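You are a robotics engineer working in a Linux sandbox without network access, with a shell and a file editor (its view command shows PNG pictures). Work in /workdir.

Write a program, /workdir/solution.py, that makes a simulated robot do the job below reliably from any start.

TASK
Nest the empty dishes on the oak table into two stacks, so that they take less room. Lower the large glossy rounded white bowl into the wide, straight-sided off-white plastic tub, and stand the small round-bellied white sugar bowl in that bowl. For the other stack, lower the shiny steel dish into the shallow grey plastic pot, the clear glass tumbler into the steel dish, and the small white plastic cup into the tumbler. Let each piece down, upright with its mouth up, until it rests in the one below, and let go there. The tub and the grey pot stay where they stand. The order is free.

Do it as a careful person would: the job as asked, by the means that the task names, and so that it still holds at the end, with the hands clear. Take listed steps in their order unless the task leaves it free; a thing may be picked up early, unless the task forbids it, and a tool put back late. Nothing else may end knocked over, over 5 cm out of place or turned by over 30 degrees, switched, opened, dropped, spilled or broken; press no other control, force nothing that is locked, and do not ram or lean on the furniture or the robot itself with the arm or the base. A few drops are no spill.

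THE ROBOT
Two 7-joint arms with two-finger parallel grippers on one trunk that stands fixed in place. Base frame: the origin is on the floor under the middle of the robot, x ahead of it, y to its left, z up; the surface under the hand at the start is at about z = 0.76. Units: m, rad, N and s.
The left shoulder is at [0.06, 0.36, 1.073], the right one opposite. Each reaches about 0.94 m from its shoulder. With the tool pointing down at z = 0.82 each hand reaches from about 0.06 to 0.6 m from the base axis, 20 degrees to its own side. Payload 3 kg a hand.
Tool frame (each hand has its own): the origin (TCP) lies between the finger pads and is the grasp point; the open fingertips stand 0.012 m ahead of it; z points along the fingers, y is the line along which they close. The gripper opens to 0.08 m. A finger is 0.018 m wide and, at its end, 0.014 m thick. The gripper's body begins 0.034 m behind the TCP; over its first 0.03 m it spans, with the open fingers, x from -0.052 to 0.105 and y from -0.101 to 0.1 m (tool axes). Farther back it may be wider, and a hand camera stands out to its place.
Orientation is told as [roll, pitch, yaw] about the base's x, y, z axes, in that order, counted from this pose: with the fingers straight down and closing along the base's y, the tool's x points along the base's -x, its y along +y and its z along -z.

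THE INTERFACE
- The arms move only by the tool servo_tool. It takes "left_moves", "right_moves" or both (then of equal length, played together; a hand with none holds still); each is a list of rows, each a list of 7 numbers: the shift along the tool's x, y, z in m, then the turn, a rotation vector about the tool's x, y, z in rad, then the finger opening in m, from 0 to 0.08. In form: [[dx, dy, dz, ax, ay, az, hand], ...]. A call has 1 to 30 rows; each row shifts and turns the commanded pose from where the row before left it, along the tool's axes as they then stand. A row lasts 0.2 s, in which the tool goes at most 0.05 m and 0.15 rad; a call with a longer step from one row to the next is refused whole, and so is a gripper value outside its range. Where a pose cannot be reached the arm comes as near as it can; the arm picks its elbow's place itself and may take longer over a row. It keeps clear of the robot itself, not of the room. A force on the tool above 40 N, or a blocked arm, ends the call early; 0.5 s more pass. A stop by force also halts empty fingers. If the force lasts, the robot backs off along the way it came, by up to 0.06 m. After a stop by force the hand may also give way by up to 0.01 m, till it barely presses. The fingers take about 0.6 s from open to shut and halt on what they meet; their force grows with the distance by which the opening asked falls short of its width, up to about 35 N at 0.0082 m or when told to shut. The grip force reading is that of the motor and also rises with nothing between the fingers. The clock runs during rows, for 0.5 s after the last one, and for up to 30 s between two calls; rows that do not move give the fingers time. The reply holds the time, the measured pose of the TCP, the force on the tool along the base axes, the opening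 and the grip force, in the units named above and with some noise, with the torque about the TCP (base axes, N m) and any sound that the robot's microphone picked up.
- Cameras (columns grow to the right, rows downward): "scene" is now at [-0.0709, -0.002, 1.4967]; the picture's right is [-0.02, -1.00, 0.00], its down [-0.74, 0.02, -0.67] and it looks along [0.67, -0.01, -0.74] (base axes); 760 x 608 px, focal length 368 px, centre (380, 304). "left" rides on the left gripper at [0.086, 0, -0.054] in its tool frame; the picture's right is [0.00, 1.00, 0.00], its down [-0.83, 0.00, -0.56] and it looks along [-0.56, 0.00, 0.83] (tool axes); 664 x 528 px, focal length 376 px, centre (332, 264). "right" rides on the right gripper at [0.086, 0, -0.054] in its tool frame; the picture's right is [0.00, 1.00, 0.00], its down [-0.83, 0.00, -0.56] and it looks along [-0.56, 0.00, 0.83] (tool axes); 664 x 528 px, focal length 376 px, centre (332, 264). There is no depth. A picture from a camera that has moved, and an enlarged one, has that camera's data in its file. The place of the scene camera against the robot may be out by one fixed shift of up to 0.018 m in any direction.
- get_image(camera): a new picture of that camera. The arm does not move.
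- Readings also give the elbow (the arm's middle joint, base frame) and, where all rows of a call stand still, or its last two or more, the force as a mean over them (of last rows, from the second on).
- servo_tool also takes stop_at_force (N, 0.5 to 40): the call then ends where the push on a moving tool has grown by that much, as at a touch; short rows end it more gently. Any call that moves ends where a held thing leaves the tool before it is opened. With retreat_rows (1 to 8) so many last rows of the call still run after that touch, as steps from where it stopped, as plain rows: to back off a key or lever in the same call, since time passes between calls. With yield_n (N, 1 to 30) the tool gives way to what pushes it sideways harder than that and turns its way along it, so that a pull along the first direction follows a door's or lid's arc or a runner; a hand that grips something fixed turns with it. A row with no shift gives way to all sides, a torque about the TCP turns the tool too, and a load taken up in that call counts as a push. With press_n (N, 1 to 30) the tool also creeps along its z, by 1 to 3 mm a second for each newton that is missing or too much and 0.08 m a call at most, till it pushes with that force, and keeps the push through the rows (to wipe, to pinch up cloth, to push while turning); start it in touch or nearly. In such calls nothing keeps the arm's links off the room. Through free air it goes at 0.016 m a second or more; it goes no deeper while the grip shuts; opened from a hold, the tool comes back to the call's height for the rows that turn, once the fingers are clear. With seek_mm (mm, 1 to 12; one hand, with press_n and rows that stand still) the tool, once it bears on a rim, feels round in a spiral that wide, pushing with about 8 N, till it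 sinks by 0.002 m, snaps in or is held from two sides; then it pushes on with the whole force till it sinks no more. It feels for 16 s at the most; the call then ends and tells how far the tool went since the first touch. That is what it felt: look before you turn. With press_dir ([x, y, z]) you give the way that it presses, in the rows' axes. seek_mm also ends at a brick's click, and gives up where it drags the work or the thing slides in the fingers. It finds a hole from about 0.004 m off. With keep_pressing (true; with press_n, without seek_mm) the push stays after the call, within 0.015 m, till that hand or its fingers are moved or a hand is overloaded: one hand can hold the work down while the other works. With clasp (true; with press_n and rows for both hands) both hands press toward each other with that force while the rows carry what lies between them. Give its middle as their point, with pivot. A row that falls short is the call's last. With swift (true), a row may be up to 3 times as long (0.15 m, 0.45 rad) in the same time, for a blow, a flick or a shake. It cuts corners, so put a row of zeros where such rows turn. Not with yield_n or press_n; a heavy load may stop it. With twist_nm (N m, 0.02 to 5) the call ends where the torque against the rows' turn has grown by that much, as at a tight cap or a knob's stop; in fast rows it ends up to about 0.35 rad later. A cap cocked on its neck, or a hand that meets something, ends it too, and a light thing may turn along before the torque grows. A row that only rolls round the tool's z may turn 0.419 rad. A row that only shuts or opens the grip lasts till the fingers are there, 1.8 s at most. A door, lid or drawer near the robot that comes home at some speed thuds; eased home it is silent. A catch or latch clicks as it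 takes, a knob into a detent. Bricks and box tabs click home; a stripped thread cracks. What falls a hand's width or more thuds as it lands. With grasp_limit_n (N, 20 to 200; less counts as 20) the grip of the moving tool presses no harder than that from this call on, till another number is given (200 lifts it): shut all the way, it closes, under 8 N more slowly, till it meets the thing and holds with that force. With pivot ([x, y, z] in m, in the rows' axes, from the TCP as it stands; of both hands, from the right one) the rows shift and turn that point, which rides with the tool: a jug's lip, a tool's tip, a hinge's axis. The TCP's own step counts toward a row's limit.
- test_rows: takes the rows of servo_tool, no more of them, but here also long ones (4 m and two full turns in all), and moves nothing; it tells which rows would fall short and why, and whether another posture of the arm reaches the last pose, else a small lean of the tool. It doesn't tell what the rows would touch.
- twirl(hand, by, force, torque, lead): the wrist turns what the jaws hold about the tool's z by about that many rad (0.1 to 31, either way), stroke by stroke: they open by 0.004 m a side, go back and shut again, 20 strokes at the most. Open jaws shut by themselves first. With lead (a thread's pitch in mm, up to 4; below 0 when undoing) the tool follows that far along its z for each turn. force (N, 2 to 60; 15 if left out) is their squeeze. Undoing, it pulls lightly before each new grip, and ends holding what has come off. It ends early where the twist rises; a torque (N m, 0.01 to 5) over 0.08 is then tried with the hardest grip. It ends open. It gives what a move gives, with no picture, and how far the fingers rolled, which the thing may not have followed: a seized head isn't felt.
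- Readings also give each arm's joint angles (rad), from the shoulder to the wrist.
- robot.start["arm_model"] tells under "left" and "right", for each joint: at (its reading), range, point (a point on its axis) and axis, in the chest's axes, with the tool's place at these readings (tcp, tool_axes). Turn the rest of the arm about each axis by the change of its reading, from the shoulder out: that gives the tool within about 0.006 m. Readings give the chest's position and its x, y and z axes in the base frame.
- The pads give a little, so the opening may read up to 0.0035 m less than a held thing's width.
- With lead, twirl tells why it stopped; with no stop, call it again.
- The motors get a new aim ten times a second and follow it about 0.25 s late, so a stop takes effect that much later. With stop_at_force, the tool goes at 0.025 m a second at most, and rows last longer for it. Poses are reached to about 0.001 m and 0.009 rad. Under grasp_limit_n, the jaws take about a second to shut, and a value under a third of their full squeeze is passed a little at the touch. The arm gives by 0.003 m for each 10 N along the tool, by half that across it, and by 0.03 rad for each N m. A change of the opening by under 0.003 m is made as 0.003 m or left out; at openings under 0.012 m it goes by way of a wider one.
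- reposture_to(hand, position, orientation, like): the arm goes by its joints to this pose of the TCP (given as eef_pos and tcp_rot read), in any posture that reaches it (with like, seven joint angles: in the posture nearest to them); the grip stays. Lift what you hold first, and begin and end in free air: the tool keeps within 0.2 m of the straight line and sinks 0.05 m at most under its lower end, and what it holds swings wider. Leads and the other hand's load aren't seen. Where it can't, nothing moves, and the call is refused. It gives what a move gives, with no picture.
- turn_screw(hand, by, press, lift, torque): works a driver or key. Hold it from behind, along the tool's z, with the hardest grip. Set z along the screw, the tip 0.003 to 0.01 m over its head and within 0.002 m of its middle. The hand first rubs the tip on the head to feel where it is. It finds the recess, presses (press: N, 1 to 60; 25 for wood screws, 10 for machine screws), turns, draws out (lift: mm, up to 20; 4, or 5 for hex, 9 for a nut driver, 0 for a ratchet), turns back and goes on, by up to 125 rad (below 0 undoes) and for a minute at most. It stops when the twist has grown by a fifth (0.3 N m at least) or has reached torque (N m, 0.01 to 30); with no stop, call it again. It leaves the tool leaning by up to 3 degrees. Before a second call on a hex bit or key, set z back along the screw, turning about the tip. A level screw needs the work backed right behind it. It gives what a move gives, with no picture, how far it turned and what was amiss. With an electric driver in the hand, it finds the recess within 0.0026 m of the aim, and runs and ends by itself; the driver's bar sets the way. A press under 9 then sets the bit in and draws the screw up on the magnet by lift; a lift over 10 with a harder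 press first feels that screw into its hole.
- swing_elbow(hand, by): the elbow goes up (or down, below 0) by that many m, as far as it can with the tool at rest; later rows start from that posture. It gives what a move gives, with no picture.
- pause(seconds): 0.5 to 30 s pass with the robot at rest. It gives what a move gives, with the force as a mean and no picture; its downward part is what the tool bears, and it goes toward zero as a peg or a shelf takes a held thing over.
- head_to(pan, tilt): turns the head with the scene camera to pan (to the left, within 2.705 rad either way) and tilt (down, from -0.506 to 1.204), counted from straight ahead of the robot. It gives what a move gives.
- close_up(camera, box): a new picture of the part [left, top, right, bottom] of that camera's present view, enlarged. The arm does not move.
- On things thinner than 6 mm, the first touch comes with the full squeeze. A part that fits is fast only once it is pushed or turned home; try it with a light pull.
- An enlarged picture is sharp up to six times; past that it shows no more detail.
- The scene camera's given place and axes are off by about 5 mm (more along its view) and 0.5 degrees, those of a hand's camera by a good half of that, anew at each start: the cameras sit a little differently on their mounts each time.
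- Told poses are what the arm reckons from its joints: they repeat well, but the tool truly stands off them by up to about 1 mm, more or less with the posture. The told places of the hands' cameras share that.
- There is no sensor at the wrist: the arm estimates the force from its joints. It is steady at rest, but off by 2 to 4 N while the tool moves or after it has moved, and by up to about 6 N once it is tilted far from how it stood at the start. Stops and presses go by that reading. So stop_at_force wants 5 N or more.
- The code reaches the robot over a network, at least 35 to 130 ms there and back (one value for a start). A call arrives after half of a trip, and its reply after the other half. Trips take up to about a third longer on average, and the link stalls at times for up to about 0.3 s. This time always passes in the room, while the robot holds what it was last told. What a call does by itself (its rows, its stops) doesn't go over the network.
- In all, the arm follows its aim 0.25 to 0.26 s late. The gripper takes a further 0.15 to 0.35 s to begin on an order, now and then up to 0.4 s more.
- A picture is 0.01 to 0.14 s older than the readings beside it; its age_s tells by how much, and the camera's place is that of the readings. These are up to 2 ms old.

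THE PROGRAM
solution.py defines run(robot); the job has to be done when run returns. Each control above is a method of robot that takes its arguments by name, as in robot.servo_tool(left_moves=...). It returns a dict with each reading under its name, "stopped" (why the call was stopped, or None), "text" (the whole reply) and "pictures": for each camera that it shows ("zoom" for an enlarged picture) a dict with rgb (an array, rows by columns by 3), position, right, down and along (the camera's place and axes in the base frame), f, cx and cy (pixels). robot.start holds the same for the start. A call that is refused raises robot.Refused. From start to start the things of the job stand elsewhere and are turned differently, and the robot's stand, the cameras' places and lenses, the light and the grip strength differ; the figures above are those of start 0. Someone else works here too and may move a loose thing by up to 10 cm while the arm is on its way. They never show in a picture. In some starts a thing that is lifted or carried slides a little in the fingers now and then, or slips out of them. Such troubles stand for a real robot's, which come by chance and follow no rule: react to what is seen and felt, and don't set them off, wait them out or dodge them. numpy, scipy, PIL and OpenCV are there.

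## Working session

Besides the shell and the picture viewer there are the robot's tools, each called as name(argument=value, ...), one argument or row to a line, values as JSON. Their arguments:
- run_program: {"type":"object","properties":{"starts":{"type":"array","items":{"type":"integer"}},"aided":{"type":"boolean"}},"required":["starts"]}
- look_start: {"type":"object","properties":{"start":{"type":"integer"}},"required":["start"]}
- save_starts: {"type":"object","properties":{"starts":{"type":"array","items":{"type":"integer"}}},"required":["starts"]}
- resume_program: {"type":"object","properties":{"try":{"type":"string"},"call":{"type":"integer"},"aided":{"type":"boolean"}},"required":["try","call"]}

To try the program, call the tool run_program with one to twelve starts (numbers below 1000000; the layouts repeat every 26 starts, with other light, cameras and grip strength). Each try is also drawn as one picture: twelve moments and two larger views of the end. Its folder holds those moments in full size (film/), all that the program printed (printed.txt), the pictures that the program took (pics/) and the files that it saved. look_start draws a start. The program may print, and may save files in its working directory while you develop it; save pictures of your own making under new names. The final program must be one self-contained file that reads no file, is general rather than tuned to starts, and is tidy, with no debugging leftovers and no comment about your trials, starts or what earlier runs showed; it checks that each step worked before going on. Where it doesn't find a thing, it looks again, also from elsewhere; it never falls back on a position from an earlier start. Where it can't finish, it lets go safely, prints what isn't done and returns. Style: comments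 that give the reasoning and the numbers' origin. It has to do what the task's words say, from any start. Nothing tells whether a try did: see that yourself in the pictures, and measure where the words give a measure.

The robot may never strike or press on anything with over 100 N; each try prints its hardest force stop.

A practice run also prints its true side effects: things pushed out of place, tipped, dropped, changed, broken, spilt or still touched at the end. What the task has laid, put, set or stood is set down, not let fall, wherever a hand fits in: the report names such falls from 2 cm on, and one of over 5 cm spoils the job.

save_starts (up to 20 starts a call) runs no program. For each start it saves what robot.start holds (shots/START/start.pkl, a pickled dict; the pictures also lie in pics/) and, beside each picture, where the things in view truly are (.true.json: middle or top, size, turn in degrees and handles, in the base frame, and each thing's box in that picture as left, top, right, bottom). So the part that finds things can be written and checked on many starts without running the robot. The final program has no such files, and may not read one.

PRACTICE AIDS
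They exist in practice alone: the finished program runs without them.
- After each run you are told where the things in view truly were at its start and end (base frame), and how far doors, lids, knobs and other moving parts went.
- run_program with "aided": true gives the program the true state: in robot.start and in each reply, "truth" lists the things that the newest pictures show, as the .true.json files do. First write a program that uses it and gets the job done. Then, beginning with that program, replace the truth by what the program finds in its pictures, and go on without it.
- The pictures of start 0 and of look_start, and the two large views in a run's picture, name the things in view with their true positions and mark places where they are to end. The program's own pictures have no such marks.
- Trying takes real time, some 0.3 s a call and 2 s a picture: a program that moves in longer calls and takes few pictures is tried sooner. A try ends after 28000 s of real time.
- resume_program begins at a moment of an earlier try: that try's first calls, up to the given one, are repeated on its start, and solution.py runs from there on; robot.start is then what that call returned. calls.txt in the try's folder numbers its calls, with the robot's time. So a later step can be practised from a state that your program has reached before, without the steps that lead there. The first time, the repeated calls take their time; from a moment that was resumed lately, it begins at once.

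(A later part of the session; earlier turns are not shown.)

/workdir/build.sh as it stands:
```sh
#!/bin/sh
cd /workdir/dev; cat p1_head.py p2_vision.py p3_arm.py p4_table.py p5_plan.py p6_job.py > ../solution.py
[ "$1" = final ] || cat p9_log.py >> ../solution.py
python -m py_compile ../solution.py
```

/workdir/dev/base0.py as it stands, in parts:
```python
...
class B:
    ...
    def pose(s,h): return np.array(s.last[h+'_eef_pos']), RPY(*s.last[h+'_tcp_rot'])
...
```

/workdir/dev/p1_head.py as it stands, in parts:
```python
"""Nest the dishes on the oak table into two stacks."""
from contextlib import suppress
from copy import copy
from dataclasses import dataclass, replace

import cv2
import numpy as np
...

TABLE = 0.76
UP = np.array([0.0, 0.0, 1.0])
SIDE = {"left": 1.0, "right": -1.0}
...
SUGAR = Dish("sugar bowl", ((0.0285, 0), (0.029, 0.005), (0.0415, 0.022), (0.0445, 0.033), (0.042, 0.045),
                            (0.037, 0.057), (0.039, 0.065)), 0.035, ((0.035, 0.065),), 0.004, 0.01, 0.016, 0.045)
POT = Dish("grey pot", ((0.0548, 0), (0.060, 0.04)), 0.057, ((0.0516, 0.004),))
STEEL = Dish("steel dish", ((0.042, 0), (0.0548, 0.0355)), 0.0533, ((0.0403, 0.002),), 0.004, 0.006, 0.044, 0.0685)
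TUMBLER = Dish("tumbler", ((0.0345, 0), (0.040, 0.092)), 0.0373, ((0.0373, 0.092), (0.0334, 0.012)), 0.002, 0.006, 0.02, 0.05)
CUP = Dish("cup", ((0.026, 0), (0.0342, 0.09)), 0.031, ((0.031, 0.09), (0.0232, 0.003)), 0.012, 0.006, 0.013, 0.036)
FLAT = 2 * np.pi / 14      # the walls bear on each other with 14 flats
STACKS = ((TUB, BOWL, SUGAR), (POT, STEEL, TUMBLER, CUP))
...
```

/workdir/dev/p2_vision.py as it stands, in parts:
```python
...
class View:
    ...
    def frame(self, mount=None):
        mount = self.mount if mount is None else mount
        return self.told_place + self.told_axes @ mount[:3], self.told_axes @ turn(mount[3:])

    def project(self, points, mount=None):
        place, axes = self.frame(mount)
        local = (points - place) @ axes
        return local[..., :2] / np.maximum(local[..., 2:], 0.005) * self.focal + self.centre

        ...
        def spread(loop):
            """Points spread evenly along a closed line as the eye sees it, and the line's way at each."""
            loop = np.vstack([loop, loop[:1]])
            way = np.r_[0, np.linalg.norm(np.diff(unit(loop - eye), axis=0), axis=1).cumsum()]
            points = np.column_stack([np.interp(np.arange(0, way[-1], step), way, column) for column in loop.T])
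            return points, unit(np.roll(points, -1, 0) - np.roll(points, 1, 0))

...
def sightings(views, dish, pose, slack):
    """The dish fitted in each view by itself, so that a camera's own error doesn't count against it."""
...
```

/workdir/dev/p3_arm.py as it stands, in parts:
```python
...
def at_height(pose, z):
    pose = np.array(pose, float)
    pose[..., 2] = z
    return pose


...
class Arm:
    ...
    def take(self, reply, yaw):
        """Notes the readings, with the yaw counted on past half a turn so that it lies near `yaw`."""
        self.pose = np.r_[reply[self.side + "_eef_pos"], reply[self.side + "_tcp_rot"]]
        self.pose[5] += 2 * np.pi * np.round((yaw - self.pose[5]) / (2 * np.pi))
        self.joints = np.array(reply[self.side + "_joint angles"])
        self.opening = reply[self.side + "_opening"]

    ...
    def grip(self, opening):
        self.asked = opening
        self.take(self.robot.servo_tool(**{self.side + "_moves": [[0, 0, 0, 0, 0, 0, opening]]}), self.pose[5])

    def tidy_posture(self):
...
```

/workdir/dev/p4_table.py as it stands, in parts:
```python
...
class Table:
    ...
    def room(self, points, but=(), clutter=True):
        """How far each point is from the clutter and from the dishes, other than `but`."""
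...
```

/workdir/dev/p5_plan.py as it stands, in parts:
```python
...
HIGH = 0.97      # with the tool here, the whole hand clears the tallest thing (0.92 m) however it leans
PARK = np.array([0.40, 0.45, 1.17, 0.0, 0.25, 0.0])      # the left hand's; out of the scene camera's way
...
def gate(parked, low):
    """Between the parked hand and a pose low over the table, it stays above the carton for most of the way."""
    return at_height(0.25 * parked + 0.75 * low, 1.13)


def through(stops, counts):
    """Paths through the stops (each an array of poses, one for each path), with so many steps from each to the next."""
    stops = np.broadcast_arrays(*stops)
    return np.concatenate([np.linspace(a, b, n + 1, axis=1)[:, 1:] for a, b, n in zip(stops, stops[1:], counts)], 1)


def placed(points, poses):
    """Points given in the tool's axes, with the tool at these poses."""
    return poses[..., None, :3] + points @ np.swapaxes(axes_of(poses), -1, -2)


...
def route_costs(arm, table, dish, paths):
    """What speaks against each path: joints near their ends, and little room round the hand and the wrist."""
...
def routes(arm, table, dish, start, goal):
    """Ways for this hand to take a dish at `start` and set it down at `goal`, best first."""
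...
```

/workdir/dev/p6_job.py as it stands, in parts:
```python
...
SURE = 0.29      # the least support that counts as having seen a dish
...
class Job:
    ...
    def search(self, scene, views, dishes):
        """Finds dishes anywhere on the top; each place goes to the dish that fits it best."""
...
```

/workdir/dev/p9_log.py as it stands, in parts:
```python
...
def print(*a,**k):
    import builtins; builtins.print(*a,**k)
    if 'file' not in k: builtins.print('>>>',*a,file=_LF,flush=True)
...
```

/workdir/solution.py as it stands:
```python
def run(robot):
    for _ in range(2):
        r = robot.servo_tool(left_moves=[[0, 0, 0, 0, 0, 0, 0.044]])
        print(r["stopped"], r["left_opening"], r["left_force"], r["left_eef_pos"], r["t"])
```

```bash
cd /workdir && python - <<'EOF'
p='dev/p3_arm.py'; s=open(p).read()
a='''        self.asked = opening
        self.take(self.robot.servo_tool(**{self.side + "_moves": [[0, 0, 0, 0, 0, 0, opening]]}), self.pose[5])
'''
assert a in s
s=s.replace(a,'''        """A stop by force halts the fingers part way, so they are asked again until a call runs through."""
        self.asked = opening
        for _ in range(3):
            reply = self.robot.servo_tool(**{self.side + "_moves": [[0, 0, 0, 0, 0, 0, opening]]})
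            self.take(reply, self.pose[5])
            if not reply["stopped"]:
                break
''')
open(p,'w').write(s)
EOF
./build.sh final && python - <<'EOF'
import ast,re
src=open('/workdir/solution.py').read(); t=ast.parse(src)
names={n.id for n in ast.walk(t) if isinstance(n,ast.Name) and isinstance(n.ctx,ast.Load)}|{n.attr for n in ast.walk(t) if isinstance(n,ast.Attribute)}
for n in ast.walk(t):
    if isinstance(n,(ast.Import,ast.ImportFrom)):
        for a in n.names:
            if (a.asname or a.name) not in names: print('unused import',a.name)
    if isinstance(n,(ast.FunctionDef,ast.ClassDef)) and n.name not in names and not n.name.startswith('__'): print('unused def',n.name)
    if isinstance(n,ast.Name) and isinstance(n.ctx,ast.Store) and n.id not in names and n.id!='_': print('unused var',n.id,n.lineno)
print('longest',max(map(len,src.splitlines())),[i+1 for i,l in enumerate(src.splitlines()) if len(l)>125])
print([l for l in src.splitlines() if re.search(r'\b(open\(|pickle|truth|start \d|run \d)',l)])
EOF
awk 'length>125{print NR": "$0}' solution.py
```

```text
longest 130 [50, 381, 560, 562, 642, 673, 715, 827, 833, 997]
[]
50: TUMBLER = Dish("tumbler", ((0.0345, 0), (0.040, 0.092)), 0.0373, ((0.0373, 0.092), (0.0334, 0.012)), 0.002, 0.006, 0.02, 0.05)
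381:         self.upright = np.array([0.0, -0.5, 0.0, 2.28, 0.0, 1.6, 0.0])      # the parked arm, with its elbow over the shoulder
560:                   (((-0.03, 0.03), 0.102, 11, -0.034), ((-0.054, -0.03), 0.017, 3, -0.046), ((0.03, 0.11), 0.022, 3, -0.046))]
562: FINGERS = np.array([[x, side * y, z] for x in (-0.01, 0.01) for side in (-1, 1) for y, z in ((0.034, 0.012), (0.047, -0.026))])
642:         ends.append(route_costs(arm, table, dish, through([arm.pose, gate(arm.pose, low), at_height(low, HIGH), low], (9, 3, 2))))
673:     """The tool's poses: parked, on its way, high over the dish, holding it, lifted, over the goal, down there, and high again."""
715: OUTLOOKS = np.array([PARK, [0.38, 0.20, 1.17, 0, 0.4, 0.1], [0.60, 0.20, 1.17, 0, 0.3, -1.4], [0.67, 0.14, 1.17, 0, 0.25, 0.1]])
827:             if score > SURE and dish not in seen and self.table.room(pose[:3] - dish.height * UP, clutter=False) > 0.5 * dish.rim:
833:                 seen[dish] = pose, [sighting for sighting in sightings(views + [scene], dish, pose, 0.0015) if sighting[2] > SURE]
997:         """After a touch the arm is still sprung by about 0.001 m; that is taken back first, so it doesn't press on the dish."""
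```

```bash
cd /workdir && cp solution.py dev/before_tidy.py && awk 'length>120{print FILENAME":"FNR": "$0}' dev/p[1-6]_*.py
```

```text
dev/p1_head.py:45: BOWL = Dish("bowl", ((0.0445, 0), (0.058, 0.0145), (0.0775, 0.039), (0.0842, 0.09)), 0.0808, (), 0.018, 0.022, 0.04, 0.0)
dev/p1_head.py:50: TUMBLER = Dish("tumbler", ((0.0345, 0), (0.040, 0.092)), 0.0373, ((0.0373, 0.092), (0.0334, 0.012)), 0.002, 0.006, 0.02, 0.05)
dev/p2_vision.py:72:             cv2.fillConvexPoly(mask, cv2.convexHull(np.clip(self.project(points), -5000, 5000).round().astype(np.int32)), 1)
dev/p2_vision.py:121:             edge = np.hstack(spread(wall[cv2.convexHull(np.float32(sight[:, 1:] / sight[:, :1]), returnPoints=False)[:, 0]]))
dev/p3_arm.py:41:         self.upright = np.array([0.0, -0.5, 0.0, 2.28, 0.0, 1.6, 0.0])      # the parked arm, with its elbow over the shoulder
dev/p3_arm.py:53:         """Goes straight to a pose at `pace` m a row, eased at both ends. With `touch` (N), tells if it met something."""
dev/p4_table.py:18:         """Takes over where a dish is seen. The heights are known, except for the bowl's, whose depth in the tub varies."""
dev/p4_table.py:40:             warm = warmth > 0.68 * np.percentile(view.tones[..., 1], 90)      # a wall that mirrors oak reaches 0.6 of it
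dev/p5_plan.py:10: HAND = np.vstack([[[x, y, z] for x in np.linspace(*xs, 5) for y in np.linspace(-half, half, count)] for xs, half, count, z in
dev/p5_plan.py:11:                   (((-0.03, 0.03), 0.102, 11, -0.034), ((-0.054, -0.03), 0.017, 3, -0.046), ((0.03, 0.11), 0.022, 3, -0.046))]
dev/p5_plan.py:13: FINGERS = np.array([[x, side * y, z] for x in (-0.01, 0.01) for side in (-1, 1) for y, z in ((0.034, 0.012), (0.047, -0.026))])
dev/p5_plan.py:75:     links = np.concatenate([np.linspace(skeleton[:, :, 3], skeleton[:, :, 4], 5, axis=2), placed(-0.2 * UP[None], paths)], 2)
dev/p5_plan.py:93:         ends.append(route_costs(arm, table, dish, through([arm.pose, gate(arm.pose, low), at_height(low, HIGH), low], (9, 3, 2))))
dev/p5_plan.py:100:     best = [index for index in zip(*np.unravel_index(np.argsort(pairs, None)[:120], pairs.shape)) if pairs[index] < np.inf]
dev/p5_plan.py:111:         route.cost += 20 * max(route.lift - 0.9, 0)      # a higher way is one over other things, where a slip would do harm
dev/p5_plan.py:124:     """The tool's poses: parked, on its way, high over the dish, holding it, lifted, over the goal, down there, and high again."""
dev/p5_plan.py:132:     found = sorted((route for arm in arms for route in routes(arm, table, dish, start, goal)), key=lambda route: route.cost)
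dev/p6_job.py:4: OUTLOOKS = np.array([PARK, [0.38, 0.20, 1.17, 0, 0.4, 0.1], [0.60, 0.20, 1.17, 0, 0.3, -1.4], [0.67, 0.14, 1.17, 0, 0.25, 0.1]])
dev/p6_job.py:58:         corners = whole.project(np.array([[x, y, TABLE + z] for x in (0.3, 1.0) for y in (-0.56, 0.56) for z in (0, 0.1)]))
dev/p6_job.py:116:             if score > SURE and dish not in seen and self.table.room(pose[:3] - dish.height * UP, clutter=False) > 0.5 * dish.rim:
dev/p6_job.py:122:                 seen[dish] = pose, [sighting for sighting in sightings(views + [scene], dish, pose, 0.0015) if sighting[2] > SURE]
dev/p6_job.py:126:         """Notes a dish that is seen in the one below: as nested if it is upright, in the middle and all the way down."""
dev/p6_job.py:140:         swings = axes.T * [[0.012], [0.012], [0.09]]      # the pads settle on the wall, which turns it about the tool's z
dev/p6_job.py:164:         """Takes a dish to its seat, by way of a free spot on the top if need be, and checks from above how it stands."""
dev/p6_job.py:286:         """After a touch the arm is still sprung by about 0.001 m; that is taken back first, so it doesn't press on the dish."""
```

```bash
cd /workdir && python - <<'EOF'
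def sub(p,*pairs):
    p='dev/'+p+'.py'; s=open(p).read()
    for a,b in pairs:
        assert s.count(a)==1,(p,a,s.count(a))
        s=s.replace(a,b)
    open(p,'w').write(s)
sub('p1_head',
('"""Nest the dishes on the oak table into two stacks."""','''"""Nest the dishes on the oak table into two stacks.

The dishes are found by fitting their known outlines to the edges in pictures from the head and both hands. Each is
looked at again before it is gripped, in the fingers, and once it is let go; it is lowered until the arm feels it
rest. After any setback the whole table is looked over anew. Units: m, rad and N, in the robot's base frame.
"""'''),
('TABLE = 0.76\n','TABLE = 0.76      # the height of the top, from the robot\'s data\n'),
('''(0.0842, 0.09)), 0.0808, (), 0.018, 0.022, 0.04, 0.0)''','''(0.0842, 0.09)), 0.0808, (),
            seat=0.018, play=0.022, loose=0.04, tight=0.0)'''),
('''((0.035, 0.065),), 0.004, 0.01, 0.016, 0.045)''','''((0.035, 0.065),),
             seat=0.004, play=0.01, loose=0.016, tight=0.045)'''),
('''((0.0403, 0.002),), 0.004, 0.006, 0.044, 0.0685)''','''((0.0403, 0.002),),
             seat=0.004, loose=0.044, tight=0.0685)'''),
('''(0.0334, 0.012)), 0.002, 0.006, 0.02, 0.05)''','''(0.0334, 0.012)),
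               seat=0.002, loose=0.02, tight=0.05)'''),
('''(0.0232, 0.003)), 0.012, 0.006, 0.013, 0.036)''','''(0.0232, 0.003)),
           seat=0.012, loose=0.013, tight=0.036)'''),
)
sub('p2_vision',
('''            cv2.fillConvexPoly(mask, cv2.convexHull(np.clip(self.project(points), -5000, 5000).round().astype(np.int32)), 1)
''','''            pixels = np.clip(self.project(points), -5000, 5000).round().astype(np.int32)
            cv2.fillConvexPoly(mask, cv2.convexHull(pixels), 1)
'''),
('''            edge = np.hstack(spread(wall[cv2.convexHull(np.float32(sight[:, 1:] / sight[:, :1]), returnPoints=False)[:, 0]]))
''','''            hull = cv2.convexHull(np.float32(sight[:, 1:] / sight[:, :1]), returnPoints=False)[:, 0]
            edge = np.hstack(spread(wall[hull]))
'''))
sub('p3_arm',
("      # the parked arm, with its elbow over the shoulder","      # parked, with the elbow over the shoulder"),
("With `touch` (N), tells if it met something.","With `touch` (N), tells if it met a thing."),
)
sub('p4_table',
("Takes over where a dish is seen. The heights are known, except for the bowl's, whose depth in the tub varies.","Takes over where a dish is seen. All heights are known but the bowl's, whose depth in the tub varies."),
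("      # a wall that mirrors oak reaches 0.6 of it","      # oak mirrored in a dish reaches 0.6"),
)
sub('p5_plan',
('''HAND = np.vstack([[[x, y, z] for x in np.linspace(*xs, 5) for y in np.linspace(-half, half, count)] for xs, half, count, z in
                  (((-0.03, 0.03), 0.102, 11, -0.034), ((-0.054, -0.03), 0.017, 3, -0.046), ((0.03, 0.11), 0.022, 3, -0.046))]
''','''HAND = np.vstack([[[x, y, z] for x in np.linspace(*xs, 5) for y in np.linspace(-half, half, count)]
                  for xs, half, count, z in (((-0.03, 0.03), 0.102, 11, -0.034),
                                             ((-0.054, -0.03), 0.017, 3, -0.046),
                                             ((0.03, 0.11), 0.022, 3, -0.046))]
'''),
('''FINGERS = np.array([[x, side * y, z] for x in (-0.01, 0.01) for side in (-1, 1) for y, z in ((0.034, 0.012), (0.047, -0.026))])
''','''# The outer corners of the fingers, opened for the bowl's wall.
FINGERS = np.array([[x, side * y, z] for x in (-0.01, 0.01) for side in (-1, 1)
                    for y, z in ((0.034, 0.012), (0.047, -0.026))])
'''),
('''    links = np.concatenate([np.linspace(skeleton[:, :, 3], skeleton[:, :, 4], 5, axis=2), placed(-0.2 * UP[None], paths)], 2)
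''','''    forearm = np.linspace(skeleton[:, :, 3], skeleton[:, :, 4], 5, axis=2)
    links = np.concatenate([forearm, placed(-0.2 * UP[None], paths)], 2)
'''),
('''        ends.append(route_costs(arm, table, dish, through([arm.pose, gate(arm.pose, low), at_height(low, HIGH), low], (9, 3, 2))))
        ends[-1] = ends[-1].reshape(len(leans), -1) + 0.02 * np.abs(yaws)
''','''        paths = through([arm.pose, gate(arm.pose, low), at_height(low, HIGH), low], (9, 3, 2))
        ends.append(route_costs(arm, table, dish, paths).reshape(len(leans), -1) + 0.02 * np.abs(yaws))
'''),
('''    best = [index for index in zip(*np.unravel_index(np.argsort(pairs, None)[:120], pairs.shape)) if pairs[index] < np.inf]
''','''    cheapest = zip(*np.unravel_index(np.argsort(pairs, None)[:120], pairs.shape))
    best = [index for index in cheapest if pairs[index] < np.inf]
'''),
("      # a higher way is one over other things, where a slip would do harm","      # a higher way is over other things, where a slip does harm"),
("The tool's poses: parked, on its way, high over the dish, holding it, lifted, over the goal, down there, and high again.","The tool's poses: parked, on its way, over the dish, holding it, lifted, over the goal, down, and high again."),
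('''    found = sorted((route for arm in arms for route in routes(arm, table, dish, start, goal)), key=lambda route: route.cost)
''','''    found = sorted((route for arm in arms for route in routes(arm, table, dish, start, goal)),
                   key=lambda route: route.cost)
'''),
)
sub('p6_job',
('''OUTLOOKS = np.array([PARK, [0.38, 0.20, 1.17, 0, 0.4, 0.1], [0.60, 0.20, 1.17, 0, 0.3, -1.4], [0.67, 0.14, 1.17, 0, 0.25, 0.1]])
''','''OUTLOOKS = np.array([PARK,
                     [0.38, 0.20, 1.17, 0, 0.4, 0.1],
                     [0.60, 0.20, 1.17, 0, 0.3, -1.4],
                     [0.67, 0.14, 1.17, 0, 0.25, 0.1]])
'''),
('''        corners = whole.project(np.array([[x, y, TABLE + z] for x in (0.3, 1.0) for y in (-0.56, 0.56) for z in (0, 0.1)]))
''','''        reach = np.array([[x, y, TABLE + z] for x in (0.3, 1.0) for y in (-0.56, 0.56) for z in (0, 0.1)])
        corners = whole.project(reach)
'''),
('''            if score > SURE and dish not in seen and self.table.room(pose[:3] - dish.height * UP, clutter=False) > 0.5 * dish.rim:
''','''            vacant = self.table.room(pose[:3] - dish.height * UP, clutter=False) > 0.5 * dish.rim
            if score > SURE and dish not in seen and vacant:
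'''),
('''                seen[dish] = pose, [sighting for sighting in sightings(views + [scene], dish, pose, 0.0015) if sighting[2] > SURE]
''','''                found = sightings(views + [scene], dish, pose, 0.0015)
                seen[dish] = pose, [sighting for sighting in found if sighting[2] > SURE]
'''),
("Notes a dish that is seen in the one below: as nested if it is upright, in the middle and all the way down.","Notes a dish that is seen in the one below: as nested if it is upright, centred and all the way down."),
("      # the pads settle on the wall, which turns it about the tool's z","      # as the pads settle, it turns about the tool's z"),
("Takes a dish to its seat, by way of a free spot on the top if need be, and checks from above how it stands.","Takes a dish to its seat, by way of a free spot if need be, and checks from above how it stands."),
("After a touch the arm is still sprung by about 0.001 m; that is taken back first, so it doesn't press on the dish.","After a touch the arm is still sprung by about 0.001 m; that is taken back first, so it doesn't press."),
)
EOF
./build.sh final && awk 'length>120' solution.py; python - <<'EOF'
import importlib.util,numpy as np,sys
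def load(n,p):
    s=importlib.util.spec_from_file_location(n,p); m=importlib.util.module_from_spec(s); sys.modules[n]=m; s.loader.exec_module(m); return m
a=load('a','/workdir/dev/before_tidy.py'); b=load('b','/workdir/solution.py')
from dataclasses import astuple
print([astuple(x)==astuple(y) for x,y in zip(a.DISHES,b.DISHES)],[np.array_equal(getattr(a,k),getattr(b,k)) for k in('HAND','FINGERS','OUTLOOKS')])
EOF
md5sum solution.py; sed -n 1,70p solution.py
```

```text
[True, True, True, True, True, True, True] [True, True, True]
04ee72b16a304b368b795e3e60780229  solution.py
"""Nest the dishes on the oak table into two stacks.

The dishes are found by fitting their known outlines to the edges in pictures from the head and both hands. Each is
looked at again before it is gripped, in the fingers, and once it is let go; it is lowered until the arm feels it
rest. After any setback the whole table is looked over anew. Units: m, rad and N, in the robot's base frame.
"""
from contextlib import suppress
from copy import copy
from dataclasses import dataclass, replace

import cv2
import numpy as np
from scipy.ndimage import binary_dilation, binary_opening, distance_transform_edt, map_coordinates, maximum_filter1d
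from scipy.optimize import least_squares
from scipy.spatial.transform import Rotation

TABLE = 0.76      # the height of the top, from the robot's data
UP = np.array([0.0, 0.0, 1.0])
SIDE = {"left": 1.0, "right": -1.0}


@dataclass(frozen=True)
class Dish:
    """A round dish; all sizes are measured on the dishes themselves."""
    name: str
    wall: tuple           # (radius, height) of the outer wall, from the foot to the rim
    mouth: float          # inner radius at the rim
    rings: tuple          # (radius, height) of the circles that show as edges inside it
    seat: float = 0.0     # height of its foot over the foot of the dish it rests in
    play: float = 0.006   # how far that height may be off
    loose: float = 0.0    # finger opening to go in and out with
    tight: float = 0.0    # finger opening to ask for to hold it

    @property
    def rim(self):
        return self.wall[-1][0]

    @property
    def height(self):
        return self.wall[-1][1]

    @property
    def radius(self):
        return max(r for r, _ in self.wall)


# The small dishes are held from inside, with an opening about 0.005 m over their width there (some 20 N). Spread
# harder, the pads bite into a thin wall and flick the dish round as they let go.
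TUB = Dish("tub", ((0.0762, 0), (0.0832, 0.075)), 0.080, ((0.0725, 0.003),))
BOWL = Dish("bowl", ((0.0445, 0), (0.058, 0.0145), (0.0775, 0.039), (0.0842, 0.09)), 0.0808, (),
            seat=0.018, play=0.022, loose=0.04, tight=0.0)
SUGAR = Dish("sugar bowl", ((0.0285, 0), (0.029, 0.005), (0.0415, 0.022), (0.0445, 0.033), (0.042, 0.045),
                            (0.037, 0.057), (0.039, 0.065)), 0.035, ((0.035, 0.065),),
             seat=0.004, play=0.01, loose=0.016, tight=0.045)
POT = Dish("grey pot", ((0.0548, 0), (0.060, 0.04)), 0.057, ((0.0516, 0.004),))
STEEL = Dish("steel dish", ((0.042, 0), (0.0548, 0.0355)), 0.0533, ((0.0403, 0.002),),
             seat=0.004, loose=0.044, tight=0.0685)
TUMBLER = Dish("tumbler", ((0.0345, 0), (0.040, 0.092)), 0.0373, ((0.0373, 0.092), (0.0334, 0.012)),
               seat=0.002, loose=0.02, tight=0.05)
CUP = Dish("cup", ((0.026, 0), (0.0342, 0.09)), 0.031, ((0.031, 0.09), (0.0232, 0.003)),
           seat=0.012, loose=0.013, tight=0.036)
FLAT = 2 * np.pi / 14      # the walls bear on each other with 14 flats
STACKS = ((TUB, BOWL, SUGAR), (POT, STEEL, TUMBLER, CUP))
DISHES = STACKS[0] + STACKS[1]
BELOW = {dish: below for stack in STACKS for below, dish in zip(stack, stack[1:])}


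class Setback(Exception):
    """A step didn't work out, and the table has to be looked over again."""
```

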